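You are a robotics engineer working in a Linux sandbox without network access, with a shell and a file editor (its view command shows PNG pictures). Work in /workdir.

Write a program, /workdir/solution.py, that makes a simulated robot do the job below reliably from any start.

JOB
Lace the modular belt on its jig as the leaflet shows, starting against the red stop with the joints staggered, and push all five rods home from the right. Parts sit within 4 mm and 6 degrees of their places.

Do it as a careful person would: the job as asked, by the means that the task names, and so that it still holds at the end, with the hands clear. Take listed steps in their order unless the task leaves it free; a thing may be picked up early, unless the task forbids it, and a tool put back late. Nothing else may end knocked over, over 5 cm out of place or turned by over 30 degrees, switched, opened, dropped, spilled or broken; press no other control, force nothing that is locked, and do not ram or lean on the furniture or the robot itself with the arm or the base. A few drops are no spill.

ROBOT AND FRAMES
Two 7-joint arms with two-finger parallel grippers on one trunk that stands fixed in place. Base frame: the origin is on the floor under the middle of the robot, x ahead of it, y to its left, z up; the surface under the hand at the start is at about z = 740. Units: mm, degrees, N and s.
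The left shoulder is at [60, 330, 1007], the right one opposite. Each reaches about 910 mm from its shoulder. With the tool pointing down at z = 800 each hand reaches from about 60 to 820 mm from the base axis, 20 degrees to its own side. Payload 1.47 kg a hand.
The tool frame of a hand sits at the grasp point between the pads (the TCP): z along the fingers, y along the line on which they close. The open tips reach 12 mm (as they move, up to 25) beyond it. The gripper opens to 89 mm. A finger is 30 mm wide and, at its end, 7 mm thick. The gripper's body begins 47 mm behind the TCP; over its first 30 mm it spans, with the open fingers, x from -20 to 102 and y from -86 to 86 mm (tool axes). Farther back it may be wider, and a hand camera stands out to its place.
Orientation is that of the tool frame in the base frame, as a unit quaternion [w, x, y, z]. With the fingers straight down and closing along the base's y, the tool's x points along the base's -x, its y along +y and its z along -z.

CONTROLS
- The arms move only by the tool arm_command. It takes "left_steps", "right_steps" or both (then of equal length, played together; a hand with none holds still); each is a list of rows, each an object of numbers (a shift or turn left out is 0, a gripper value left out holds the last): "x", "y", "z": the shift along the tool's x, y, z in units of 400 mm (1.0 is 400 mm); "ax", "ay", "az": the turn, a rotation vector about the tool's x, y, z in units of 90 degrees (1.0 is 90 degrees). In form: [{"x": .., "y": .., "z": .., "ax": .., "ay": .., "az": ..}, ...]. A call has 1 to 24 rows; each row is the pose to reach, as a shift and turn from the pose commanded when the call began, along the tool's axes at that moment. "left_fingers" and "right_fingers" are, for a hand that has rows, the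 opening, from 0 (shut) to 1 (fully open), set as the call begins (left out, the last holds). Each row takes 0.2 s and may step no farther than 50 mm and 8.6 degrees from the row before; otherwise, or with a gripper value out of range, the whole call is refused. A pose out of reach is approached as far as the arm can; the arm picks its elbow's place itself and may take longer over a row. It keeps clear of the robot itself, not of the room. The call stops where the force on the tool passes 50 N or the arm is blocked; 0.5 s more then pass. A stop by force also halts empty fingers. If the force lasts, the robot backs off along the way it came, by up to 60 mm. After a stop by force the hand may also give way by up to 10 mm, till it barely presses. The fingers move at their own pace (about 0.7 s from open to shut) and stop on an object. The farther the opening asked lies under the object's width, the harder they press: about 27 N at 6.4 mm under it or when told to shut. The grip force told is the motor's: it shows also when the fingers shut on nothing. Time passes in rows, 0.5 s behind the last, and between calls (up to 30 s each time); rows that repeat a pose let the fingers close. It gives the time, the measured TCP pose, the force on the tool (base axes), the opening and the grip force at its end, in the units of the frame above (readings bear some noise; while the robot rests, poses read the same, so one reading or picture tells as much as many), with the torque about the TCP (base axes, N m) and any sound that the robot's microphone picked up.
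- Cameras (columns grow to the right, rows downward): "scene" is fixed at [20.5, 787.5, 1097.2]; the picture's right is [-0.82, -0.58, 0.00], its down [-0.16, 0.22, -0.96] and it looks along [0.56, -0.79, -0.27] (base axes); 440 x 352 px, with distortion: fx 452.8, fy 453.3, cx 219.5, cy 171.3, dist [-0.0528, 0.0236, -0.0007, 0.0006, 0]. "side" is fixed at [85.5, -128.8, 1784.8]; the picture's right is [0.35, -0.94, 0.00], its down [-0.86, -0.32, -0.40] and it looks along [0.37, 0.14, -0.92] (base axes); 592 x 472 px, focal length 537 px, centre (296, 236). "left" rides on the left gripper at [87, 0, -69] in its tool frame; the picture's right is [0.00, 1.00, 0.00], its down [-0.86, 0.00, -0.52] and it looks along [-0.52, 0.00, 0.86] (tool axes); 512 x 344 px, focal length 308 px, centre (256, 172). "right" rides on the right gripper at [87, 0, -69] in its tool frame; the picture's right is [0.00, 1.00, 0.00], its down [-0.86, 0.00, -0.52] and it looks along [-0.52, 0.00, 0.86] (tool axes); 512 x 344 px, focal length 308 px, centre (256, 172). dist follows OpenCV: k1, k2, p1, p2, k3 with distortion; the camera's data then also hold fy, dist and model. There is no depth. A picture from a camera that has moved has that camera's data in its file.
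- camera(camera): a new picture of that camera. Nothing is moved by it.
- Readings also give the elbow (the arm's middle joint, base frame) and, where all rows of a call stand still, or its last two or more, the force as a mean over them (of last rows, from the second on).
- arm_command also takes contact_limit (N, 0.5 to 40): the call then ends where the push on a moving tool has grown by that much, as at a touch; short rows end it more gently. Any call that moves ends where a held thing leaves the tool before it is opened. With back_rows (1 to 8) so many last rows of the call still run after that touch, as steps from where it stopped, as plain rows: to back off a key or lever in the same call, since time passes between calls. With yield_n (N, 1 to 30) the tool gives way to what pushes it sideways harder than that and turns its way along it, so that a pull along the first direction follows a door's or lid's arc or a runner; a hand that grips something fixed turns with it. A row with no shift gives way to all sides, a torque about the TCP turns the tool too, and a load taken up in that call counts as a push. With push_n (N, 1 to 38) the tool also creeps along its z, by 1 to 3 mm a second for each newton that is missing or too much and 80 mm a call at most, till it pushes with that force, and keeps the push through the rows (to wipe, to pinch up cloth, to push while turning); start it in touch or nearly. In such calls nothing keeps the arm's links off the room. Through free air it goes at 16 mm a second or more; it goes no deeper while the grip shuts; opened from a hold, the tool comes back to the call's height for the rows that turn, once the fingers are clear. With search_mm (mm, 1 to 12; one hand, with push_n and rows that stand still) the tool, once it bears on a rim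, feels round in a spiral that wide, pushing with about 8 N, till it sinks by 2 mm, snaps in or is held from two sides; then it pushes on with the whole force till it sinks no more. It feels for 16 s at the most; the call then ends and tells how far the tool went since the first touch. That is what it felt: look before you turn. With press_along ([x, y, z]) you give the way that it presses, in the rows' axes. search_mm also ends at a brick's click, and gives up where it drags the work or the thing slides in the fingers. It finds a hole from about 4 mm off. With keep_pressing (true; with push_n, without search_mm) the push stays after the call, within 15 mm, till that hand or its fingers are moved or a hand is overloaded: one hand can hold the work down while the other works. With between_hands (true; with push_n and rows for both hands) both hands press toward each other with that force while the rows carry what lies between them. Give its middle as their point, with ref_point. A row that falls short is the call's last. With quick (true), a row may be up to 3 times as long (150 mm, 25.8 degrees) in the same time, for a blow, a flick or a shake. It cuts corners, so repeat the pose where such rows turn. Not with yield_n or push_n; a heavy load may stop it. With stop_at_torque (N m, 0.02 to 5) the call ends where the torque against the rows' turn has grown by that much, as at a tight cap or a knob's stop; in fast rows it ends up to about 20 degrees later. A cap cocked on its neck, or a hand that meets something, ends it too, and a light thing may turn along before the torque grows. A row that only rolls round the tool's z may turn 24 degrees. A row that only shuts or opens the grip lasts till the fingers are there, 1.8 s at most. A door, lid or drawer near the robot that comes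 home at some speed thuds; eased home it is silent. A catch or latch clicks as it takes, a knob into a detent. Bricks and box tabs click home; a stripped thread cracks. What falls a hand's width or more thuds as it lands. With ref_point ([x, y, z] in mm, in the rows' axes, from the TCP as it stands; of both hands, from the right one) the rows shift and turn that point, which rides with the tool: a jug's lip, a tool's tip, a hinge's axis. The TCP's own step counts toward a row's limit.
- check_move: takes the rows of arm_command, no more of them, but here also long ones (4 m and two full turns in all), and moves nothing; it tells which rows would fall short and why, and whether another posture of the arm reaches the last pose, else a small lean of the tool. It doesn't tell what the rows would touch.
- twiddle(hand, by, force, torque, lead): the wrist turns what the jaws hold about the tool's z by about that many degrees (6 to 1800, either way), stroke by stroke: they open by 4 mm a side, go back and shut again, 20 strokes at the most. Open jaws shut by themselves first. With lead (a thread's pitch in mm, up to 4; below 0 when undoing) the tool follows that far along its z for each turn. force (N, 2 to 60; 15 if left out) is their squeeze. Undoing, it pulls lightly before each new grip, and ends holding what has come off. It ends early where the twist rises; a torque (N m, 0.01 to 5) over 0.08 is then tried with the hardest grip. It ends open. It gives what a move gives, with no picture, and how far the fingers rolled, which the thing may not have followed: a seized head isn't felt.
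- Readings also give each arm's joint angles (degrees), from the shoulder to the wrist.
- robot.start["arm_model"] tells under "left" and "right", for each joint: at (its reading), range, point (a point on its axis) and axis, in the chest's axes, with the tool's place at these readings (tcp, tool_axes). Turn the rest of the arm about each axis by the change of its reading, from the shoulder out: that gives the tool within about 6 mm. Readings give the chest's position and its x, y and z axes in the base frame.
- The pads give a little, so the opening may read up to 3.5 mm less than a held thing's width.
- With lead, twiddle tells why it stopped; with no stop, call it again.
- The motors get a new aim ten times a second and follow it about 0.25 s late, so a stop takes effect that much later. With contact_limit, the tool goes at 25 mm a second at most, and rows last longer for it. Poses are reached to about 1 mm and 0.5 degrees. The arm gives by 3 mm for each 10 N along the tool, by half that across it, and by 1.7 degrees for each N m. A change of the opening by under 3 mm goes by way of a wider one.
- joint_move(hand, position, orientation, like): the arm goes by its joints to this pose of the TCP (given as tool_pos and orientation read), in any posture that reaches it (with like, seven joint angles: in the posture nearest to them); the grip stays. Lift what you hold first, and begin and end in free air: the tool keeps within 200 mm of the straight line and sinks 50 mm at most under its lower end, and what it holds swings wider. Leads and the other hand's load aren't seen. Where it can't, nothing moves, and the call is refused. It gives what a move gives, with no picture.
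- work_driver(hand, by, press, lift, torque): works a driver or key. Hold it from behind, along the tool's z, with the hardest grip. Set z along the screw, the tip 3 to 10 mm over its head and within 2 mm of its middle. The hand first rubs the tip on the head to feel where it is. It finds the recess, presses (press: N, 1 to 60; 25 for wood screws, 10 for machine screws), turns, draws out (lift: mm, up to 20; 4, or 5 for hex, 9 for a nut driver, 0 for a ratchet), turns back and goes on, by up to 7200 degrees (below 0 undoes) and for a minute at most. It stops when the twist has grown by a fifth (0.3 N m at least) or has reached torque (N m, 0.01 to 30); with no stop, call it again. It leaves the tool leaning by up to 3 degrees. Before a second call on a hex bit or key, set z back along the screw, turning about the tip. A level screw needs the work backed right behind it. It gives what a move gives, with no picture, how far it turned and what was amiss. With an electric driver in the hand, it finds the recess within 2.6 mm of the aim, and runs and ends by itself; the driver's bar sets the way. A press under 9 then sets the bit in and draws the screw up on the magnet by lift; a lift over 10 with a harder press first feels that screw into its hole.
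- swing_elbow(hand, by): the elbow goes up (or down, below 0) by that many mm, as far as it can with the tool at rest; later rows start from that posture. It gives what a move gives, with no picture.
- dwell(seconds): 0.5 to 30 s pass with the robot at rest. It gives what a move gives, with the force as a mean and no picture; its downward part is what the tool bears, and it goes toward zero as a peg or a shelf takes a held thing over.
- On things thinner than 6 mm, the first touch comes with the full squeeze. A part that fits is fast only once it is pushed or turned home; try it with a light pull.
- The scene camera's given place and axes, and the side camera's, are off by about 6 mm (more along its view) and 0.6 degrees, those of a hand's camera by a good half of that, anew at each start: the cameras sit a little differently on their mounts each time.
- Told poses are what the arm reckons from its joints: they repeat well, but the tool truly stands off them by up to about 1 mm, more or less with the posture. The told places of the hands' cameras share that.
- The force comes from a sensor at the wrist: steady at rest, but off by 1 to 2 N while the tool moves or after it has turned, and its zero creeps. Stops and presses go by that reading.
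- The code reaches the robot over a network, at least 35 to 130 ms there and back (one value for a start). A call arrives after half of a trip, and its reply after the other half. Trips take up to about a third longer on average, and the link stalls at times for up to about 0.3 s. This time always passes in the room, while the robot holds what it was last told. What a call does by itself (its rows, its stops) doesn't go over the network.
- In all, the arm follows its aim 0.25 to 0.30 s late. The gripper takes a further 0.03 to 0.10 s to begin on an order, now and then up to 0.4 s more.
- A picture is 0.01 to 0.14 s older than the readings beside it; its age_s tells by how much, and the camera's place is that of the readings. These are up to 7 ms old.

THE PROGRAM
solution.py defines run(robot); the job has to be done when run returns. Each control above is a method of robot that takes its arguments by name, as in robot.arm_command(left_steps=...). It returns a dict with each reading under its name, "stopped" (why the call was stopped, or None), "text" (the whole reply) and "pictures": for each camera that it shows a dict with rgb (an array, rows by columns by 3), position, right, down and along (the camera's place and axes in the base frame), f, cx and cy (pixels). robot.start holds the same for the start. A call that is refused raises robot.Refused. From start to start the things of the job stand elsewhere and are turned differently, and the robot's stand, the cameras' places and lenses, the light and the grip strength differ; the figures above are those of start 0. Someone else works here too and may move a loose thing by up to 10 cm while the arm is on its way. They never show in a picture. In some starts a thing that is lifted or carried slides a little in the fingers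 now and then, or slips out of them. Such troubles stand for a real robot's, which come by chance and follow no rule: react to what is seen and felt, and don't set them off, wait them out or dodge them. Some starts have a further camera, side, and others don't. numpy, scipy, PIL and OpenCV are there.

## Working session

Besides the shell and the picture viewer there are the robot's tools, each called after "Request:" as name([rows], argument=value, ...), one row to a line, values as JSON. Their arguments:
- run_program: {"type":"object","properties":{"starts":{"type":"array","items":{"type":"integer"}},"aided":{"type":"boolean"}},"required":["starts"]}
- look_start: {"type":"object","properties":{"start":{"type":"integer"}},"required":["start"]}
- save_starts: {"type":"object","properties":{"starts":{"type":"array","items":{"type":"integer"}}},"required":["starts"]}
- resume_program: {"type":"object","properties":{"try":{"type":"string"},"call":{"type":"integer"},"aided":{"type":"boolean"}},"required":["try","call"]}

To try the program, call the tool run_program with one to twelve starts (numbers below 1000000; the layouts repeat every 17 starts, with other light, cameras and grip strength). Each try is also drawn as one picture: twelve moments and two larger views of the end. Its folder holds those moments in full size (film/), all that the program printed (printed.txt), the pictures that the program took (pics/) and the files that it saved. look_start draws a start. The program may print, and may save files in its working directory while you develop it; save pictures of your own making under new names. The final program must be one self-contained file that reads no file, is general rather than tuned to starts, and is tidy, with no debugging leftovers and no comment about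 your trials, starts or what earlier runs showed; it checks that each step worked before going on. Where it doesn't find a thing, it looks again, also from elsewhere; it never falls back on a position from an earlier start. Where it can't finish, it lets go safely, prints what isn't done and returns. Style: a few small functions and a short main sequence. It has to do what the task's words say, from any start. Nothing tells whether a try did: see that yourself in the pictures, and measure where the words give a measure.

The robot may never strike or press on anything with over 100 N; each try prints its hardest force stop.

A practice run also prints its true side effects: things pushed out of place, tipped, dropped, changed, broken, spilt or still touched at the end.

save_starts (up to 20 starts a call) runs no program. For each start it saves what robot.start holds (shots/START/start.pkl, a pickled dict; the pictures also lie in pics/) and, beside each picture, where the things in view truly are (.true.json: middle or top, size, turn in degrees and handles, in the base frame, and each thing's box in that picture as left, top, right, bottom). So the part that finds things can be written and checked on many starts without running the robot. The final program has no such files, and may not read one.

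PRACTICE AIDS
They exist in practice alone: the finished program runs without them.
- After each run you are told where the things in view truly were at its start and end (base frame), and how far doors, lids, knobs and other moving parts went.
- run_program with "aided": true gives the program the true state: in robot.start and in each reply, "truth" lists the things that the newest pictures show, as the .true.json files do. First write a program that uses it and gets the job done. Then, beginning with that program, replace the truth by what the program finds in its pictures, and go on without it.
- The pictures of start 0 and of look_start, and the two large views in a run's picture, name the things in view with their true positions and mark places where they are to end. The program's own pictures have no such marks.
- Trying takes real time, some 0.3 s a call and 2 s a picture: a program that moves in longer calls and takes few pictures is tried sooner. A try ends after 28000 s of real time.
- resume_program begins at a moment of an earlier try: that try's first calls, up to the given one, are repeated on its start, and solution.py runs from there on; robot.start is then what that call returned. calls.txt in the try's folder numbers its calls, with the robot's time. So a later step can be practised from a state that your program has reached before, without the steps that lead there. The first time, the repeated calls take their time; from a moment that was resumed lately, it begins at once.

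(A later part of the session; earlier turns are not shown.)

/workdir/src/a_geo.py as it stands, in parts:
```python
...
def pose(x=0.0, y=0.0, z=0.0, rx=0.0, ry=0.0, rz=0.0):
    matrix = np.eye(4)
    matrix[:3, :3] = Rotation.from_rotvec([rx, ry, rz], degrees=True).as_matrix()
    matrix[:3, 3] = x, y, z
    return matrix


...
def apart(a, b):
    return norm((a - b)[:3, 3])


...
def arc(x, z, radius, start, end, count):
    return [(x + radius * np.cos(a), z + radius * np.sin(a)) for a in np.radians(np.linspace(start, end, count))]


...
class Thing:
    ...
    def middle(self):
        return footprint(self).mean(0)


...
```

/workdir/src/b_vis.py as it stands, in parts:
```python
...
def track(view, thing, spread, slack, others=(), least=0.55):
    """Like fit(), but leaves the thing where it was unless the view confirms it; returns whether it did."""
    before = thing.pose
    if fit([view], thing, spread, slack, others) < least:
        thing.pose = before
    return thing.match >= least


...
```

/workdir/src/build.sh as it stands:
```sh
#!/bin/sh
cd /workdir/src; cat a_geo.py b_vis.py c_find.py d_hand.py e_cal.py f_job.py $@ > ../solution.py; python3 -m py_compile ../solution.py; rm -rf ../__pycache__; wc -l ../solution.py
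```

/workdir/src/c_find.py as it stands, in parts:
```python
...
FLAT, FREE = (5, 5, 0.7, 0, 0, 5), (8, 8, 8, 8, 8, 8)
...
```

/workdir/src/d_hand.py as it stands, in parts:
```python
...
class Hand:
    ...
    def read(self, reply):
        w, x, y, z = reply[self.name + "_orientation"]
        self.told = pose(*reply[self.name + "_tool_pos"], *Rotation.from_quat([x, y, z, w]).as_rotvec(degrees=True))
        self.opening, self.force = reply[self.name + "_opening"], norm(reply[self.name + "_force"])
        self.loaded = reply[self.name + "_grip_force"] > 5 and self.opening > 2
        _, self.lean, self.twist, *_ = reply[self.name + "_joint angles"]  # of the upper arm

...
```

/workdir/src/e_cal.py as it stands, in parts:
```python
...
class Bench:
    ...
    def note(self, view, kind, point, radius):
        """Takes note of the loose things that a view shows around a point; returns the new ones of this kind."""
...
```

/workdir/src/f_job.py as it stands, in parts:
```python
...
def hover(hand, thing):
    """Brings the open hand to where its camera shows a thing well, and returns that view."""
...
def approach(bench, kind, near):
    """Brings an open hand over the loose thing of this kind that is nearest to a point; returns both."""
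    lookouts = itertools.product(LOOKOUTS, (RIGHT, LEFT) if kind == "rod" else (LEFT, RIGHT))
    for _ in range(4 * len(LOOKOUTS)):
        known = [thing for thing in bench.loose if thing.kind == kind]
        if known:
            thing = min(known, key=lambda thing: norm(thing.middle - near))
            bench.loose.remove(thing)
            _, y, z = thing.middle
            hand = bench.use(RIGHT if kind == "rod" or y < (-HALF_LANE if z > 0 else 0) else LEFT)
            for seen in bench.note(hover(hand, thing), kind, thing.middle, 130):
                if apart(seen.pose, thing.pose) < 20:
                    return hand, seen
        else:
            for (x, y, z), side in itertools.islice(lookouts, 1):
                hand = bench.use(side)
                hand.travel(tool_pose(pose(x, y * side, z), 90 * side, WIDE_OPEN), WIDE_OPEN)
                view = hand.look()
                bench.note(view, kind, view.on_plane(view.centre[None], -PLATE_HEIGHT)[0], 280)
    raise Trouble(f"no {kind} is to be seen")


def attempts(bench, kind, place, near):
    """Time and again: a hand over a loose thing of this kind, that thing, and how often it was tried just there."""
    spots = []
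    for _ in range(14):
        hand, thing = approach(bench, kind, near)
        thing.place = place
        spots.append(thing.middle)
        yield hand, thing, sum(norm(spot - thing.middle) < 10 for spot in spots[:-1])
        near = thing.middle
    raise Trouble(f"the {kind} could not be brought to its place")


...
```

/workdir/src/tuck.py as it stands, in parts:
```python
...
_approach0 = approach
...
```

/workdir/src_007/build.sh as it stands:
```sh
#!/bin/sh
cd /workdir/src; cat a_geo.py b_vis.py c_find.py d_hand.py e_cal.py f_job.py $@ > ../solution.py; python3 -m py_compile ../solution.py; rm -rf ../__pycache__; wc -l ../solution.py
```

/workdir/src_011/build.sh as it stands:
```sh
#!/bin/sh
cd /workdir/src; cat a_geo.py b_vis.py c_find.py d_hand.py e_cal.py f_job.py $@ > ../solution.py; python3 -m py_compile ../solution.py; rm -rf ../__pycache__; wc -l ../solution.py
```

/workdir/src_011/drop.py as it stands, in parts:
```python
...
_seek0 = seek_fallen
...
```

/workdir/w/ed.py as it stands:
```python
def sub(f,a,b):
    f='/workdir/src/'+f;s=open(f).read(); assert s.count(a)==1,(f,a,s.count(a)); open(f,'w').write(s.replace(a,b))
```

```bash
cd /workdir/src; cat c_find.py d_hand.py e_cal.py
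```

```text
# ---------------------------------------------------------------- finding things

FLAT, FREE = (5, 5, 0.7, 0, 0, 5), (8, 8, 8, 8, 8, 8)


def patches(mask):
    """The pixels of each larger patch of a mask."""
    labels = cv2.connectedComponents(mask.astype(np.uint8))[1]
    sizes = np.bincount(labels.ravel())
    return [np.argwhere(labels == label)[:, ::-1] for label in range(1, len(sizes)) if sizes[label] > 200]


def find_jig(view):
    """The jig, known by the red stop at its far end, or None."""
    red, green, blue = view.image.transpose(2, 0, 1) + 8
    jigs = []
    for patch, z in itertools.product(patches((red > 1.8 * green) & (green < 1.4 * blue)), range(-3, 22, 4)):
        middle, sides, angle = cv2.minAreaRect(view.on_plane(patch, z)[:, :2].astype(np.float32))
        if 115 < max(sides) < 190 and min(sides) < 35:
            jig = Thing("jig", forward(pose(*middle, z, rz=angle + 90 * (sides[0] > sides[1]))) @ pose(-4, 4, -9))
            search(view, jig, [pose(x, y, rz=turn) for x in (-2, 0, 2) for y in range(-20, 21, 2)
                               for turn in range(-2, 3)])
            fit([view], jig, (5, 5, 5, 0.5, 0.5, 2), 6)
            jigs.append(jig)
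    return max((jig for jig in jigs if jig.match > 0.62), key=lambda jig: jig.match, default=None)


def plan_view(view, plane, radius, known=(), covers=()):
    """The edge field around a plane's origin, at 2 mm a pixel; zero on fingers, covers and known things' edges."""
    span = np.arange(-radius, radius) - 0.5
    pixels = view.project(apply(plane, np.stack(np.meshgrid(span, span, 0), -1)[:, :, 0]))
    clear = np.ones(view.image.shape[:2], np.uint8)
    for thing in (view.fingers, *covers):
        for solid in thing.shape.solids:
            outline = view.project(apply(thing.pose, solid.reshape(-1, 3)))
            cv2.fillConvexPoly(clear, cv2.convexHull(outline.astype(np.int32)), 0)
    clear = cv2.erode(clear, np.ones((3, 3)))
    for thing in known:
        column, row = np.rint(view.project(apply(thing.pose, visible_edges(view, thing, known)[0]))).astype(int).T
        clear[row, column] = 0
    clear = cv2.remap(cv2.erode(clear, np.ones((5, 5))), pixels.astype(np.float32), None, cv2.INTER_NEAREST)
    return halved(edge_field(view.colours(pixels), 0.7) * (clear * view.inside(pixels)))


def halved(field):
    return (field[::2, ::2] + field[1::2, ::2] + field[::2, 1::2] + field[1::2, 1::2]) / 4


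@functools.cache
def outline_template(size, turn):
    """The edge field of a module's top face, as plan_view() would show it."""
    image = np.zeros((472, 472, 3), np.float32)
    for solid in SHAPES[size + " belt"].solids:
        corners = (apply(pose(59, 59, rz=turn), solid.reshape(-1, 3))[:, :2] * 4).astype(np.int32)
        cv2.fillConvexPoly(image, cv2.convexHull(corners), (12, 12, 12))
    field = halved(edge_field(cv2.resize(image, (118, 118), interpolation=cv2.INTER_AREA), 0.3))
    return field / abs(field).sum()


def module_guesses(field, size):
    """Poses in a plan view that look like a module's outline, the best first."""
    turns = range(-90, 90, 4)
    scores = np.array([fftconvolve(field, template.conj(), "same").real /
                       fftconvolve(field != 0, abs(template), "same").clip(0.2, 1) ** 0.7
                       for template in (outline_template(size, turn) for turn in turns)])
    best = scores.max(0)
    rows, columns = np.nonzero((best > 0.08) & (best == cv2.dilate(best, np.ones((9, 9)))))
    peaks = sorted(zip(rows, columns), key=lambda peak: -best[peak])[:40]
    return [pose(2 * column - len(field), 2 * row - len(field), rz=turns[scores[:, row, column].argmax()])
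            for row, column in peaks]


def core(module):
    """Points within a module's body."""
    half = half_length(module.kind) - 5
    return apply(module.pose, [(x, y, THICKNESS - 4) for x in (-8, 8) for y in np.linspace(-half, half, 8)])


def colour_share(view, module, others, samples):
    """How much of a module shows in the colour of its kind; none unless so many points of its core show."""
    pixels, distances = view.project(core(module)), norm(core(module) - view.camera[:3, 3], axis=1)
    pixels = pixels[view.inside(pixels) & (view.cast(pixels, [view.fingers, *others])[0] > distances)]
    if len(pixels) < samples:
        return 0
    red, green, blue = view.colours(pixels[None])[0].T + 5
    is_blue, is_bright = blue > np.minimum(1.8 * red, red + 80), green > 0.68 * view.white
    is_plain = ~is_blue & (red < 1.4 * blue)
    is_right = is_blue if module.kind == "long belt" else is_plain & (is_bright == ("flight" in module.kind))
    return (is_right.sum() + 0.5) / len(pixels)


def is_sure(module):
    return module.match > (0.88 if "belt" in module.kind else 0.8)


def lies_under_jig(module, margin=-5):
    return core(module)[:, 2].max() < -8 and overlap(module, JIG, margin)


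def find_modules(view, z, middle, radius):
    """The modules that lie flat at height z within radius of middle."""
    field, guesses = plan_view(view, pose(*middle[:2], z + THICKNESS), radius, covers=[JIG] if z < 0 else []), []
    for size in ("long", "short"):
        kinds = (size + " flight", 8, 0.6), (size + " belt", 2, 0.8)
        for guess, (kind, samples, least) in itertools.product(module_guesses(field, size), kinds):
            module = Thing(kind, pose(*middle[:2], z) @ guess)
            taken = any(other.match > 0.8 and overlap(module, other) for other in guesses)
            if not taken and colour_share(view, module, [JIG], samples) > least:
                fit([view], module, FLAT, 3, [JIG])
                guesses.append(module)
    found = []
    for module in sorted(guesses, key=lambda m: (0.6 - m.match) * half_length(m.kind)):
        if module.match > 0.68 and not any(overlap(module, other) for other in found):
            found.append(module)
    return [each for each in found if (is_sure(each) if lies_under_jig(each) else view.shows(footprint(each)))]


@functools.cache
def aspects(kind, count=90):
    """A module seen from all round: its pose across the line of sight, its edge points and their directions."""
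    view = View({"rgb": np.zeros((150, 150, 3)), "f": 190, "cx": 75, "cy": 75}, pose(z=-900), 0, pose(z=710))
    found = []
    for k in range(count):
        where = pose(rx=np.degrees(np.arccos(2 * k / (count - 1) - 1))) @ pose(z=-THICKNESS / 2, rz=68.75 * k)
        points, across = visible_edges(view, Thing(kind, where))
        found.append((where, (view.project(apply(where, points)) - view.centre) @ [1, 1j], across @ [1, 1j]))
    return found


def tumbled_guesses(view, kind, planes, known, size=120):
    """Poses of a module that lies any way round with its middle on one of the planes, the best first."""
    spectra = [fft2(plan_view(view, plane, size, known).astype(np.complex64)) for plane in planes]
    spins, guesses = np.arange(60)[:, None], []
    turned = np.exp(1j * np.radians(6 * spins))
    for where, points, across in aspects(kind):
        templates, cells = np.zeros((len(spins), size, size), np.complex64), np.rint(turned * points / 2)
        templates[spins, cells.imag.astype(int), cells.real.astype(int)] = (turned * across) ** 2
        templates = fft2(templates / norm(templates, axis=(1, 2), keepdims=True)).conj()
        for plane, spectrum in zip(planes, spectra):
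            scores = ifft2(spectrum * templates).real
            spin, row, column = np.unravel_index(scores.argmax(), scores.shape)
            spot = view.facing(plane @ pose(2 * column - size, 2 * row - size))
            guesses.append((scores.max(), spot @ pose(rz=6 * spin) @ where))
    return [where for _, where in sorted(guesses, key=lambda guess: -guess[0])[:30]]


def find_tumbled(view, kind, point, known):
    """A list with the module of this kind, if any, that lies any way round near the point, among known things."""
    gaze = view.facing(pose(*point - view.camera[:3, 3]) @ view.camera)
    found = []
    for guess in tumbled_guesses(view, kind, [gaze @ pose(z=z) for z in range(-50, 51, 20)], known):
        module = Thing(kind, guess)
        fit([view], module, FREE, 5)
        if fit([view], module, FREE, 3, known) > 0.78 and colour_share(view, module, known, 8) > 0.4:
            if -PLATE_HEIGHT - 6 < module.points[:, 2].min() < FLIGHT_TOP and clearance(core(module), known) > 0:
                found.append(module)
    return sorted(found, key=lambda module: -module.match)[:1]


def fit_module(views, module, others):
    """Fits a module to views from two places; returns whether they confirm it."""
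    fit(views, module, FREE, 3, others)
    if module.pose[2, 2] > np.cos(np.radians(3)):
        module.pose = level(module.pose)
        fit(views, module, FLAT, 2, others)
    return module.match > 0.66


def orange(colours, depth=1.5):
    """Where the colours are a rod's; where their red is overexposed, they need a yellow of that depth."""
    red, green, blue = np.moveaxis(colours, -1, 0) + 8
    return (red > 1.6 * green) & (green > 1.25 * blue) | (red > 235) & (green > depth * blue)


def strips(points):
    """The frames (y along them) of the narrow strips that hold most of some points on a level plane."""
    for _ in range(5):
        if len(points) > 150:
            turns = np.radians(np.arange(180))
            offsets = np.c_[np.cos(turns), np.sin(turns)] @ points[:, :2].T
            offsets = (offsets - offsets.min()).astype(int)
            counts = np.array([np.convolve(np.bincount(row, minlength=offsets.max() + 9), np.hanning(9), "same")
                               for row in offsets])
            turn, offset = np.unravel_index(counts.argmax(), counts.shape)
            within = abs(offsets[turn] - offset) <= 5
            dx, dy, x, y = cv2.fitLine(points[within, :2].astype(np.float32), cv2.DIST_L2, 0, 0.01, 0.01).ravel()
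            yield forward(pose(x, y, points[0, 2], rz=np.degrees(np.arctan2(-dx, dy))))
            points = points[~within]


def rods_in(view, mask):
    """Head and tip of each rod that shows in its whole length in a mask, as if it lay at the rack's height."""
    for patch in patches(mask):
        points = view.on_plane(patch, RACK_HEIGHT - PLATE_HEIGHT)
        for axis in strips(points):
            across, along, _ = apply(inv(axis), points).T
            inner, near = abs(across) < 2, abs(across) < 7
            if inner.sum() > 0.3 * (abs(across) < 14).sum() and 115 < np.ptp(along[inner]) < 300:
                spans = along[inner].min(), along[inner].max()
                parts = [across[near & (abs(along - spot) < 8)] for spot in (*spans, np.mean(spans))]
                back, front, shaft = (min(part.max(initial=0), -part.min(initial=0)) for part in parts)
                ends = apply(axis, [(0, span, 0) for span in spans])
                if view.shows(ends + unit(ends - ends[::-1]) * 2):
                    yield ends[::-1] if front > max(back, shaft) + 0.9 else ends


def rod_ends(view):
    bright = view.image[..., 0] > 0.6 * np.percentile(view.image[..., 0], 80)
    return max((list(rods_in(view, orange(view.image, depth) & bright)) for depth in (1.6, 1.8, 1.45, 2)), key=len)


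def rod_between(head, tip):
    x, y, z = unit(tip - head)
    return pose(*tip, rz=np.degrees(np.arctan2(-x, y))) @ pose(rx=np.degrees(np.arcsin(z))) @ pose(y=-ROD_LENGTH)


def find_rods(view):
    return [Thing("rod", rod_between(*ends)) for ends in rod_ends(view)]


def fit_rod(views, rod):
    """Sets right the heights of the ends of a rod from the first view, by the second; returns whether both agree."""
    first, second = views
    pixels = first.project(min(rod_ends(first), key=lambda ends: apart(rod_between(*ends), rod.pose)))
    heights = np.array(list(itertools.product(range(-28, 28, 3), repeat=2)))
    search(second, rod, [inv(rod.pose) @ rod_between(*first.on_plane(pixels, z[:, None])) for z in heights])
    return fit(views, rod, (3, 5, 3, 3, 0, 3), 4) > 0.55


# ---------------------------------------------------------------- the hands

LEFT, RIGHT = 1, -1
WIDE_OPEN = 89.0
CLEAR_HEIGHT = 75.0  # of the TCP; the finger tips then pass over the flights
WORK_SPACE = pose(620, 0, TABLE_Z + PLATE_HEIGHT)  # stands in for the jig's frame while the jig is sought


def tool_pose(where, turn, opening):
    """The tool pointing down, with the middle of its finger tips at the given pose."""
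    return where @ pose(z=tip_reach(opening), rz=turn) @ pose(ry=180)


def nearest_on_path(path, point):
    places = []
    for start, end in zip(path, path[1:]):
        change, offset = coordinates(inv(start) @ end), coordinates(inv(start) @ point)
        places.append(start @ pose(*change * np.clip(offset @ change / (change @ change + 1e-9), 0, 1)))
    return min(places, key=lambda place: norm(coordinates(inv(place) @ point)))


class Hand:
    def __init__(self, robot, side):
        self.robot, self.side, self.name = robot, side, "left" if side == LEFT else "right"
        self.mount, self.view = CAMERA_MOUNT, None
        self.base = inv(WORK_SPACE)  # the base frame, as this hand's camera finds it from the jig
        self.read(robot.start)
        self.aim = self.told  # the commanded pose, from which the robot counts the next rows

    @property
    def pose(self):
        return self.base @ self.told

    def read(self, reply):
        w, x, y, z = reply[self.name + "_orientation"]
        self.told = pose(*reply[self.name + "_tool_pos"], *Rotation.from_quat([x, y, z, w]).as_rotvec(degrees=True))
        self.opening, self.force = reply[self.name + "_opening"], norm(reply[self.name + "_force"])
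        self.loaded = reply[self.name + "_grip_force"] > 5 and self.opening > 2
        _, self.lean, self.twist, *_ = reply[self.name + "_joint angles"]  # of the upper arm

    def command(self, rows, **options):
        """Sends poses in the base frame as one call; returns whether it ran to its end."""
        steps = [coordinates(inv(self.aim) @ row) / [400, 400, 400, 90, 90, 90] for row in rows]
        options[self.name + "_steps"] = [dict(zip(("x", "y", "z", "ax", "ay", "az"), map(float, s))) for s in steps]
        reply = self.robot.arm_command(**options)
        self.read(reply)
        aim = nearest_on_path([self.aim, *rows], self.told) if reply["stopped"] else rows[-1]
        miss = coordinates(inv(aim) @ self.told)
        astray = norm(miss) > 2.5 + 0.3 * max(self.force, options.get("contact_limit", 0))
        self.aim = aim @ pose(*miss.clip(-1, 1) * [0.2, 0.2, 0.2, 0.05, 0.05, 0.05])
        if astray or "the measured one" in reply["text"]:
            self.aim = self.told
        return not reply["stopped"] and norm(miss) < 10

    def move(self, *targets, step=40, **options):
        """Goes through the targets in straight lines, step mm a row; returns whether nothing stopped it."""
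        rows = [self.aim]
        for target in targets:
            change = coordinates(inv(self.base @ rows[-1]) @ target)
            count = int(max(norm(change[:3]) / step, norm(change[3:]) / 8.3)) + 1
            if norm(change) > step / 8 or target is targets[-1]:
                rows += [rows[-1] @ pose(*change * (k + 1) / count) for k in range(count)]
        rows.append(rows[-1])
        return all(self.command(rows[i:i + 24], **options) for i in range(1, len(rows), 24))

    def feel(self, *targets, step=5, force=5):
        """Goes slowly through the targets till it touches something; returns how far it is from the last."""
        self.move(*targets, step=step, contact_limit=force)
        return apart(self.pose, targets[-1])

    def turn_of(self, tool):
        """The heading of a tool pose, counted within the range of this wrist."""
        return ((heading(tool) * self.side + 30) % 360 - 30) * self.side

    def travel(self, target, opening=None, height=CLEAR_HEIGHT, via=()):
        """Goes up, across by way of some (x, y) and down to the target, rolling the wrist on its way."""
        up, over = (at_height(end, max(height, end[2, 3])) for end in (self.pose, target))
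        corners = [np.r_[corner, height] for corner in via] or [(up + over)[:3, 3] / 2]
        lengths = np.cumsum(norm(np.diff([up[:3, 3], *corners, over[:3, 3]], axis=0), axis=1) + 1)
        turns = np.interp(lengths, (0, lengths[-1]), (self.turn_of(up), self.turn_of(over)))
        between = [pose(*corner, rz=turn) @ pose(ry=180) for corner, turn in zip(corners, turns)]
        return self.move(up, *between, over, target, **self.fingers(opening))

    def descend(self, target, opening):
        """Goes across and feels its way down to the target; returns whether it got there."""
        self.travel(at_height(target, self.pose[2, 3]), opening)
        return self.feel(target) < 4

    def fingers(self, opening):
        return {} if opening is None else {self.name + "_fingers": opening / WIDE_OPEN}

    def grip(self, opening):
        self.command([self.aim] * 2, **self.fingers(opening))

    def holds(self, width):
        return abs(self.opening - width) < 3

    def park(self):
        """Goes to rest on its own side; lifting the elbow there untwists the arm and keeps it off its limits."""
        reaches_out = self.lean > 0 and abs(self.twist) > 40
        rest = tool_pose(pose(30 if reaches_out else -240, 400 * self.side, 150), 90 * self.side, WIDE_OPEN)
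        if apart(self.pose, rest) > 60:
            self.travel(rest)
        for _ in range(5):
            if abs(self.twist) > 25:
                self.read(self.robot.swing_elbow(hand=self.name, by=200))

    def look(self):
        picture = self.robot.camera(camera=self.name)["pictures"][self.name]
        self.view = View(picture, self.pose, self.opening, self.mount)
        return self.view


# ---------------------------------------------------------------- the bench

class Trouble(Exception):
    """The job cannot be carried on."""


def place_camera(views):
    """Finds roughly how the camera sits on the hand, by the dark fingers that all the views share."""
    view = copy.copy(views[0])
    view.image = np.max([each.image for each in views], 0)
    fingers = Thing("fingers", view.fingers.pose, view.fingers.shape)
    search(view, fingers, [view.mount @ pose(x, y, 2 * z) @ inv(view.mount)
                           for x, y, z in itertools.product(range(-9, 10), repeat=3)])
    return inv(fingers.pose) @ view.camera


def reconcile(hand, first, second, jig):
    """Adjusts the camera's mount and the jig's pose to two views; returns whether both then agree."""
    mount = place_camera([first, second])
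    start = level(first.fingers.pose @ mount @ inv(first.camera) @ jig.pose)

    def place(values):
        first.mount = second.mount = mount @ pose(*values[:6])
        jig.pose = start @ pose(*values[6:9], rz=values[9])
        second.fingers.pose = hand.pose @ pose(*values[10:])

    sights = [(view, thing) for view in (first, second) for thing in (jig, view.fingers)]
    refine(sights, place, (3, 3, 3, 0.4, 0.4, 0.4, 3, 3, 3, 1, 0.4, 0.4, 0.4, 0.04, 0.04, 0.04), 4)
    return all(refine([sight], lambda values: None, [0], 0) > 0.5 for sight in sights)


def calibrate(hand):
    """Looks about till the jig shows; finds where it stands and how the camera sits on the hand."""
    for x, y, z in ((-115, -40, 150), (-115, -40, 190), (-40, -40, 190), (-190, -40, 190), (-115, 80, 220)):
        hand.travel(tool_pose(pose(x, y * hand.side, z), 90 * hand.side, WIDE_OPEN), WIDE_OPEN)
        first = hand.look()
        jig = find_jig(first)
        if jig:
            hand.travel(tool_pose(level(jig.pose) @ pose(-110, 0, 95), 180, WIDE_OPEN))
            if reconcile(hand, first, hand.look(), jig):
                hand.mount, hand.base = first.mount, inv(jig.pose) @ hand.base
                return
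    raise Trouble("the jig is nowhere to be seen")


class Bench:
    """The hands, and what is known of the things."""

    def __init__(self, robot):
        self.hands = {side: Hand(robot, side) for side in (LEFT, RIGHT)}
        self.loose, self.belt, self.rods = [], [], []

    @property
    def built(self):
        return [JIG, *self.belt, *self.rods]

    def use(self, side):
        """The hand of that side, with the other one out of its way."""
        self.hands[-side].park()
        if abs(self.hands[side].twist) > 40:
            self.hands[side].park()
        return self.hands[side]

    def look_at_jig(self, hand, *things):
        """A close view, set right by what it shows of the jig."""
        view, jig = hand.look(), Thing("jig", pose())
        if track(view, jig, (0.3, 0.3, 0.3, 0, 0, 0), 2, [*self.belt[-6:], *things], 0.5):
            hand.base = inv(jig.pose) @ hand.base
            view.fingers.pose = hand.pose
        return view

    def note(self, view, kind, point, radius):
        """Takes note of the loose things that a view shows around a point; returns the new ones of this kind."""
        found = find_rods(view) + find_modules(view, -PLATE_HEIGHT, point, radius)
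        if abs(point[1]) < HALF_LANE + 30:
            found += [module for module in find_modules(view, 0, (-PLATE_LENGTH / 2, 0), 170)
                      if overlap(module, JIG) and not any(overlap(module, laid) for laid in self.belt)]

        def is_new(thing):
            return thing.kind == kind and not any(coincide(old, thing) for old in self.loose)

        sure = list(filter(is_sure, found))
        if kind != "rod" and not any(is_new(thing) and norm(thing.middle - point) < radius - 70 for thing in sure):
            for module in find_tumbled(view, kind, point, self.built + sure):
                found = [module] + [thing for thing in found if thing in sure or not overlap(thing, module)]
        new = sorted(filter(is_new, found), key=lambda thing: norm(thing.middle - point))
        self.loose = found + [old for old in self.loose if not any(overlap(old, thing) for thing in found)]
        return new
```

```bash
cd /workdir/w; cat mv.py; cat ed.py; ls -d /workdir/tries/* 2>/dev/null | head -3; ls /workdir; cat ../src/dev.py ../src/drop.py ../src/tuck.py
```

```text
import pickle,numpy as np,glob,os,sys
O=np.array([637.2,-19.7,768.8])
for d in sorted(glob.glob('/workdir/runs/'+sys.argv[1]+'*')):
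    if not os.path.exists(d+'/log.pkl'): continue
    try: st,L=pickle.load(open(d+'/log.pkl','rb'))
    except Exception as e: continue
    if 'truth' not in st: continue
    T0=st['truth'];out=[];gripped=False
    for n,(k,a,r) in enumerate(L):
        if k!='camera':
            if 'left_grip_force' in r and max(r['left_grip_force'],r['right_grip_force'])>10: gripped=True
            continue
        T=r.get('truth',[])
        if not gripped:
          for t in T:
            if min(np.linalg.norm(np.subtract(t['centre'],u['centre'])) for u in T0)>8:
                gone=[u for u in T0 if u['name']==t['name'] and min(np.linalg.norm(np.subtract(x['centre'],u['centre'])) for x in T)>8]
                if gone: out.append((n+1,t['name'],(t['centre']-O).round().tolist(),t['yaw'],[((u['centre']-O).round().tolist(),u['yaw']) for u in gone]))
        T0=T;gripped=False
    print(d[-12:],len(L),*out)
def sub(f,a,b):
    f='/workdir/src/'+f;s=open(f).read(); assert s.count(a)==1,(f,a,s.count(a)); open(f,'w').write(s.replace(a,b))
pics
runs
shots
solution.py
src
src_007
src_011
start0
w


import pickle, time, traceback, sys
np.set_printoptions(precision=2, suppress=True, linewidth=200)
DEV = []
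TRACE = globals().get('TRACE') or open('trace.txt', 'w')
def say(*a):
    print(*[round(float(x), 2) if isinstance(x, float) else x for x in a], file=TRACE, flush=True)
def show(t):
    return f'{t.kind} {coordinates(t.pose)} m{t.match:.2f}'
class Spy:
    def __init__(s, robot):
        s.r = robot; s.start = robot.start; s.Refused = robot.Refused; s.n = 0
    def __getattr__(s, k):
        def f(**a):
            r = getattr(s.r, k)(**a); s.n += 1
            DEV.append((k, a, r))
            g = sys._getframe(1)
            while g.f_code.co_name in ('command', '_command', 'move', '<genexpr>', 'feel', 'travel', 'grip', 'look', 'look_at_jig', 'w', 'slide', 'hover', 'descend'): g = g.f_back
            if k != 'camera':
                h = a.get('hand') or ('left' if 'left_steps' in a else 'right')
                extra = [l[:110] for l in r['text'].split('\n') if not l.startswith(('left', 'right', 'chest', 'time'))]
                say(f'  #{s.n}', g.f_code.co_name, r.get('time'), h[0], r.get(h + '_tool_pos'), 'F', r.get(h + '_force'), 'o', r.get(h + '_opening'), *extra)
            else:
                say(f'  #{s.n}', g.f_code.co_name, 'camera', a['camera'])
            return r
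        return f
def wrap(name, after):
    f = globals()[name]
    def w(*a, **k):
        r = f(*a, **k); after(r, *a); return r
    globals()[name] = w
wrap('track', lambda r, v, t, *a: say('    track', show(t), r))
wrap('calibrate', lambda r, h: say('CAL', h.name, coordinates(inv(h.base)), coordinates(inv(CAMERA_MOUNT) @ h.mount)))
wrap('approach', lambda r, *a: say('APPROACH', r[0].name, show(r[1])))
wrap('find_modules', lambda r, *a: say('    found', [f'{t.kind} {t.pose[:3, 3].round()} {t.match:.2f}' for t in r]))
wrap('find_tumbled', lambda r, *a: say('    tumbled', [show(t) for t in r]))
wrap('fit_module', lambda r, v, t, o: say('    fit_module', r, show(t)))
wrap('find_rods', lambda r, *a: r and say('    rods', [show(t) for t in r]))
wrap('sideways_aims', lambda r, m, n: say('  AIMS at', offset(m, 0), 'front', offset(m, 19), 'aims', np.array(r), [offset(o, -19) for o in n]))
for _n in ('see_in_hand', 'pick', 'carry', 'set_down', 'take_by_knuckle', 'slide_in', 'thread', 'push_home', 'tip_onto_plate', 'seek_fallen', 'lay_aside'):
    wrap(_n, lambda r, b, h, t, *a, _n=_n: say(_n.upper(), r, show(t)))
_run = run
def run(robot):
    t0 = time.time()
    try:
        _run(Spy(robot))
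    finally:
        say('real', time.time() - t0, time.ctime(t0))
        if not globals().get('REPLAY'): pickle.dump((robot.start, DEV), open('log.pkl', 'wb'))


# development only: lets go of the carried thing at a random row
import random
DROP = dict(p=0.6, left=None, seen=set(), pics=True, kinds=None)
_carry0 = carry
_cmd0 = Hand.command
def _command(self, rows, **options):
    if DROP['left'] is None or 'contact_limit' in options:
        return _cmd0(self, rows, **options)
    if len(rows) <= 6 and not DROP.get('lifted'):
        DROP['lifted'] = True
        if DROP['left'] > 0.15: return _cmd0(self, rows, **options)
        f = 0.5 + DROP['left'] * 3
    else:
        f = max(DROP['left'] - 0.15, 0) / 0.85
    DROP['left'] = None
    x = f * (len(rows) - 2); k = int(x)
    path = [self.aim] + rows
    last = path[k] @ pose(*coordinates(inv(path[k]) @ path[k + 1]) * (x - k))
    _cmd0(self, rows[:k] + [last], **options)
    _cmd0(self, (rows[k:k + 2] + [rows[min(k + 1, len(rows) - 1)]]), **self.fingers(self.opening + 14))
    _cmd0(self, [self.aim] * 2, **self.fingers(0))
    say('DROPPED at', (self.base @ last)[:3, 3], 'fraction', f)
    return False
Hand.command = _command
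def carry(bench, hand, thing, *a):
    key = tuple(thing.place[:3, 3].round())
    if key not in DROP['seen'] and random.random() < DROP['p']:
        DROP.update(left=random.random(), lifted=False)
    DROP['seen'].add(key)
    before = DEV[-1][2]['truth']
    DROP['before'] = before
    r = _carry0(bench, hand, thing, *a)
    DROP['left'] = None
    return r
_seek0 = seek_fallen
def seek_fallen(bench, hand, thing, way):
    _seek0(bench, hand, thing, way)
    for t in DEV[-1][2]['truth']:
        if t not in DROP['before'] and t['name'].startswith(thing.kind.replace('rod', 'hinge')):
            say('LANDED', t['name'], apply(hand.base, t['centre']).round(), 'yaw', t['yaw'], 'tilt', t['tilt'])


# development only: shoves belt modules under the jig; drops every rod
_approach0 = approach
def approach(bench, kind, near):
    hand, m = _approach0(bench, kind, near)
    DROP['p'] = 1 if kind == 'rod' else 0.25
    x, y, z = m.middle
    key = ('tuck', len(bench.belt))
    if 'belt' in kind and key not in DROP['seen'] and 110 < abs(y) < 200 and -235 < x < -40 and z < -20 and abs(heading(forward(m.pose))) < 30:
        DROP['seen'].add(key)
        fr = max((m.pose, m.pose @ pose(rz=180)), key=lambda f: f[1, 1] * y)
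        w = HALF_BODY + HALF_DEPTH
        tool = tool_pose(fr @ pose((HALF_BODY - HALF_DEPTH) / 2, half_length(kind) + 7, 2), 90, w)
        if hand.descend(tool @ pose(z=-25), w + 6) and take(hand, tool, w, 12, 3):
            stub = random.uniform(22, 42)
            hand.feel(pose(y=-np.sign(y) * (abs(y) + half_length(kind) - 84 - stub), z=0.5) @ hand.pose)
            hand.grip(w + 6)
            hand.move(at_height(hand.pose, 100))
            say('LANDED', kind, (hand.pose @ inv(tool) @ fr)[:3, 3].round(), 'tucked', round(stub))
        return _approach0(bench, kind, m.middle - (0, 60 * np.sign(y), 0))
    return hand, m
```

```bash
cd /workdir/w; ls ../runs; df -h /workdir | tail -1; timeout 550 python3 mv.py 0 2>&1 | cut -c1-400
```

```text
002_start0
003_start0
004_start0
005_start0
006_start1
006_start2
007_start1
007_start10
007_start11
007_start13
007_start14
007_start3
007_start4
007_start5
007_start6
007_start7
007_start8
007_start9
008_start17
008_start18
008_start19
008_start20
008_start21
008_start22
008_start24
008_start26
008_start27
008_start29
008_start32
008_start33
009_start34
009_start35
009_start36
009_start37
009_start38
009_start39
010_start1
011_start11
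011_start40
011_start41
011_start42
011_start43
011_start44
011_start46
011_start47
011_start48
011_start49
014_start0
014_start11
014_start40
014_start41
014_start42
014_start44
014_start48
014_start49
014_start50
014_start51
015_start52
015_start53
015_start54
015_start55
015_start56
015_start57
015_start58
015_start59
/dev/vda        252G  7.4G   74G  10% /
s/004_start0 158
s/005_start0 66
s/006_start1 306
s/006_start2 386 (39, 'short belt module', [-243.0, 176.0, -22.0], -101.0, [([-259.0, 151.0, -22.0], -95.0)])
s/007_start1 414
/007_start10 394
/007_start11 431 (358, 'long belt module', [107.0, 381.0, -22.0], -108.0, [([27.0, 333.0, -22.0], -105.0)])
/007_start13 407
/007_start14 428
s/007_start3 389
s/007_start4 402
s/007_start5 412
s/007_start6 412
s/007_start7 398 (221, 'long belt module', [18.0, 343.0, -22.0], -95.0, [([29.0, 267.0, -22.0], -99.0)])
s/007_start8 400 (22, 'long belt module', [-112.0, 180.0, -22.0], -79.0, [([-91.0, 137.0, -22.0], -83.0)])
s/007_start9 387
/008_start17 293
/008_start18 161
/008_start19 262 (61, 'short belt module', [-249.0, 179.0, -22.0], -106.0, [([-259.0, 151.0, -22.0], -95.0)])
/008_start20 418
/008_start21 345
/008_start22 365
/008_start24 446 (56, 'short belt module', [-200.0, 171.0, -22.0], -87.0, [([-267.0, 151.0, -22.0], -76.0)])
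/008_start26 113
/008_start27 88 (59, 'long belt module', [-37.0, 19.0, 8.0], -94.0, [([-50.0, 20.0, 8.0], -94.0)])
/008_start29 156
/008_start32 465
/008_start33 556
/009_start34 276
/009_start35 285
/009_start36 279
/009_start37 210
/009_start38 275
/009_start39 285
/011_start11 531 (396, 'long belt module', [-153.0, 382.0, -22.0], -94.0, [([-173.0, 330.0, -22.0], -94.0)])
/011_start40 864 (37, 'long belt module', [-70.0, 192.0, -22.0], -85.0, [([-89.0, 139.0, -22.0], -84.0)])
/011_start41 336
/011_start42 736
/011_start43 683
/011_start44 929 (108, 'short flight module', [-262.0, 208.0, -9.0], -43.0, [([-281.0, 268.0, -9.0], -63.0)])
/011_start46 684 (122, 'short flight module', [-95.0, 1.0, 21.0], 178.0, [([-159.0, -35.0, 21.0], 180.0)])
/011_start47 692
/011_start48 938
/011_start49 595 (19, 'long belt module', [-72.0, 72.0, -22.0], -107.0, [([-89.0, 136.0, -22.0], -101.0)])
s/014_start0 258
/014_start11 553 (276, 'short belt module', [-284.0, -221.0, -22.0], -113.0, [([-278.0, -285.0, -22.0], -109.0)])
/014_start40 537
/014_start41 421
/014_start42 536
/014_start44 581 (20, 'long belt module', [-76.0, 191.0, -22.0], -83.0, [([-93.0, 165.0, -22.0], -83.0)])
/014_start48 571
/014_start49 640
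/014_start50 550
/014_start51 202
/015_start52 656 (22, 'long belt module', [-86.0, 184.0, -22.0], -82.0, [([-77.0, 122.0, -22.0], -80.0)])
/015_start53 406
/015_start54 613
/015_start55 462 (103, 'short belt module', [-202.0, -3.0, 8.0], -16.0, [([-120.0, -34.0, 8.0], 1.0)])
/015_start56 688
/015_start57 554
/015_start58 624
/015_start59 572
```

```bash
cd /workdir/w; cp -r ../src ../src_015; python3 - <<'EOF'
from ed import sub
sub('f_job.py', '''def approach(bench, kind, near):
    """Brings an open hand over the loose thing of this kind that is nearest to a point; returns both."""
''', '''def seek(bench, hand, thing, spots=()):
    """Looks for a missing thing at some (x, y), then around where it was; returns whether it turned up."""
    spots = sorted(spots, key=lambda spot: norm(spot - thing.middle[:2]))
    spots += [np.minimum(spot, (40, np.inf)) for spot in arc(*(spots or [thing.middle])[0][:2], 95, 0, 300, 6)]
    while spots:
        x, y = spots[0]
        guess = Thing(thing.kind, pose(*(x, y, 0) - thing.middle) @ thing.pose)
        for seen in bench.note(hover(hand, guess), thing.kind, guess.middle, 130):
            thing.pose = seen.pose
            return True
        spots = [spot for spot in spots if norm(spot - (x, y)) > 50]
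    return False


def approach(bench, kind, near, begun):
    """Brings an open hand over the loose thing of this kind that is nearest to a point; returns both.

    If work on that thing has begun, it is not readily given up for another.
    """
''')
sub('f_job.py', '''            for seen in bench.note(hover(hand, thing), kind, thing.middle, 130):
                if apart(seen.pose, thing.pose) < 20:
                    return hand, seen
''', '''            new = bench.note(hover(hand, thing), kind, thing.middle, 130)
            for seen in new:
                if apart(seen.pose, thing.pose) < 20:
                    return hand, seen
            if begun and not new:
                if kind != "rod" and track(hand.view, thing, FREE, 4, bench.built, 0.72):
                    bench.loose.append(thing)
                    return hand, thing
                begun, near = seek(bench, hand, thing), thing.middle
''')
sub('f_job.py', '''        hand, thing = approach(bench, kind, near)
''', '''        hand, thing = approach(bench, kind, near, bool(spots))
''')
sub('f_job.py', '''def seek_fallen(bench, hand, thing, way):
    """Looks for a thing that has left the fingers: along the way they were to take, then around it."""
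    spots = [spot for a, b in zip(way, way[1:]) for spot in np.linspace(a, b, 12)]
    spots.sort(key=lambda spot: norm(spot - thing.middle[:2]))
    spots += [np.minimum(spot, (40, np.inf)) for spot in arc(*spots[0], 95, 0, 300, 6)]
    bench.loose.remove(thing)
    while spots:
        x, y = spots[0]
        guess = Thing(thing.kind, pose(*(x, y, 0) - thing.middle) @ thing.pose)
        for seen in bench.note(hover(hand, guess), thing.kind, guess.middle, 130):
            thing.pose = seen.pose
            return
        spots = [spot for spot in spots if norm(spot - (x, y)) > 50]


''', '')
sub('f_job.py', '''        seek_fallen(bench, hand, thing, way)
''', '''        bench.loose.remove(thing)
        seek(bench, hand, thing, [spot for a, b in zip(way, way[1:]) for spot in np.linspace(a, b, 12)])
''')
sub('dev.py', "'seek_fallen'", "'seek'")
sub('drop.py', '''_seek0 = seek_fallen
def seek_fallen(bench, hand, thing, way):
    _seek0(bench, hand, thing, way)
''', '''_seek0 = seek
def seek(bench, hand, thing, way=()):
    r = _seek0(bench, hand, thing, way)
    if not len(way): return r
''')
s=open('../src/drop.py').read(); open('../src/drop.py','w').write(s.rstrip('\n')+'\n    return r\n')
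s=open('../src/tuck.py').read()
s=s.replace('def approach(bench, kind, near):','def approach(bench, kind, near, begun):').replace('_approach0(bench, kind, near)','_approach0(bench, kind, near, begun)').replace('np.sign(y), 0))','np.sign(y), 0), begun)')
open('../src/tuck.py','w').write(s)
EOF
cd ../src; sed -n 30,100p f_job.py
```

```text
    else:
        x, y, _ = thing.middle
        if lies_under_jig(thing) and -PLATE_LENGTH < x < 0:
            y = np.sign(y) * (HALF_LANE + 67)
        above = forward(pose(x, y, HOVER_HEIGHT, rz=heading(thing.pose)))
        hand.travel(tool_pose(above, 90 * hand.side, WIDE_OPEN), WIDE_OPEN)
    return hand.look()


def seek(bench, hand, thing, spots=()):
    """Looks for a missing thing at some (x, y), then around where it was; returns whether it turned up."""
    spots = sorted(spots, key=lambda spot: norm(spot - thing.middle[:2]))
    spots += [np.minimum(spot, (40, np.inf)) for spot in arc(*(spots or [thing.middle])[0][:2], 95, 0, 300, 6)]
    while spots:
        x, y = spots[0]
        guess = Thing(thing.kind, pose(*(x, y, 0) - thing.middle) @ thing.pose)
        for seen in bench.note(hover(hand, guess), thing.kind, guess.middle, 130):
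            thing.pose = seen.pose
            return True
        spots = [spot for spot in spots if norm(spot - (x, y)) > 50]
    return False


def approach(bench, kind, near, begun):
    """Brings an open hand over the loose thing of this kind that is nearest to a point; returns both.

    If work on that thing has begun, it is not readily given up for another.
    """
    lookouts = itertools.product(LOOKOUTS, (RIGHT, LEFT) if kind == "rod" else (LEFT, RIGHT))
    for _ in range(4 * len(LOOKOUTS)):
        known = [thing for thing in bench.loose if thing.kind == kind]
        if known:
            thing = min(known, key=lambda thing: norm(thing.middle - near))
            bench.loose.remove(thing)
            _, y, z = thing.middle
            hand = bench.use(RIGHT if kind == "rod" or y < (-HALF_LANE if z > 0 else 0) else LEFT)
            new = bench.note(hover(hand, thing), kind, thing.middle, 130)
            for seen in new:
                if apart(seen.pose, thing.pose) < 20:
                    return hand, seen
            if begun and not new:
                if kind != "rod" and track(hand.view, thing, FREE, 4, bench.built, 0.72):
                    bench.loose.append(thing)
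                    return hand, thing
                begun, near = seek(bench, hand, thing), thing.middle
        else:
            for (x, y, z), side in itertools.islice(lookouts, 1):
                hand = bench.use(side)
                hand.travel(tool_pose(pose(x, y * side, z), 90 * side, WIDE_OPEN), WIDE_OPEN)
                view = hand.look()
                bench.note(view, kind, view.on_plane(view.centre[None], -PLATE_HEIGHT)[0], 280)
    raise Trouble(f"no {kind} is to be seen")


def attempts(bench, kind, place, near):
    """Time and again: a hand over a loose thing of this kind, that thing, and how often it was tried just there."""
    spots = []
    for _ in range(14):
        hand, thing = approach(bench, kind, near, bool(spots))
        thing.place = place
        spots.append(thing.middle)
        yield hand, thing, sum(norm(spot - thing.middle) < 10 for spot in spots[:-1])
        near = thing.middle
    raise Trouble(f"the {kind} could not be brought to its place")


def take(hand, tool, width, lead, play):
    """Feels its way to the tool's pose and shuts the fingers; draws back again unless they hold that width."""
    before, opening = hand.pose, hand.opening
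    if hand.feel(tool @ pose(z=-lead), tool, step=4, force=4) < play:
        hand.grip(0)
```

```bash
cd /workdir/src; ./build.sh dev.py
```

```text
1318 ../solution.py
```

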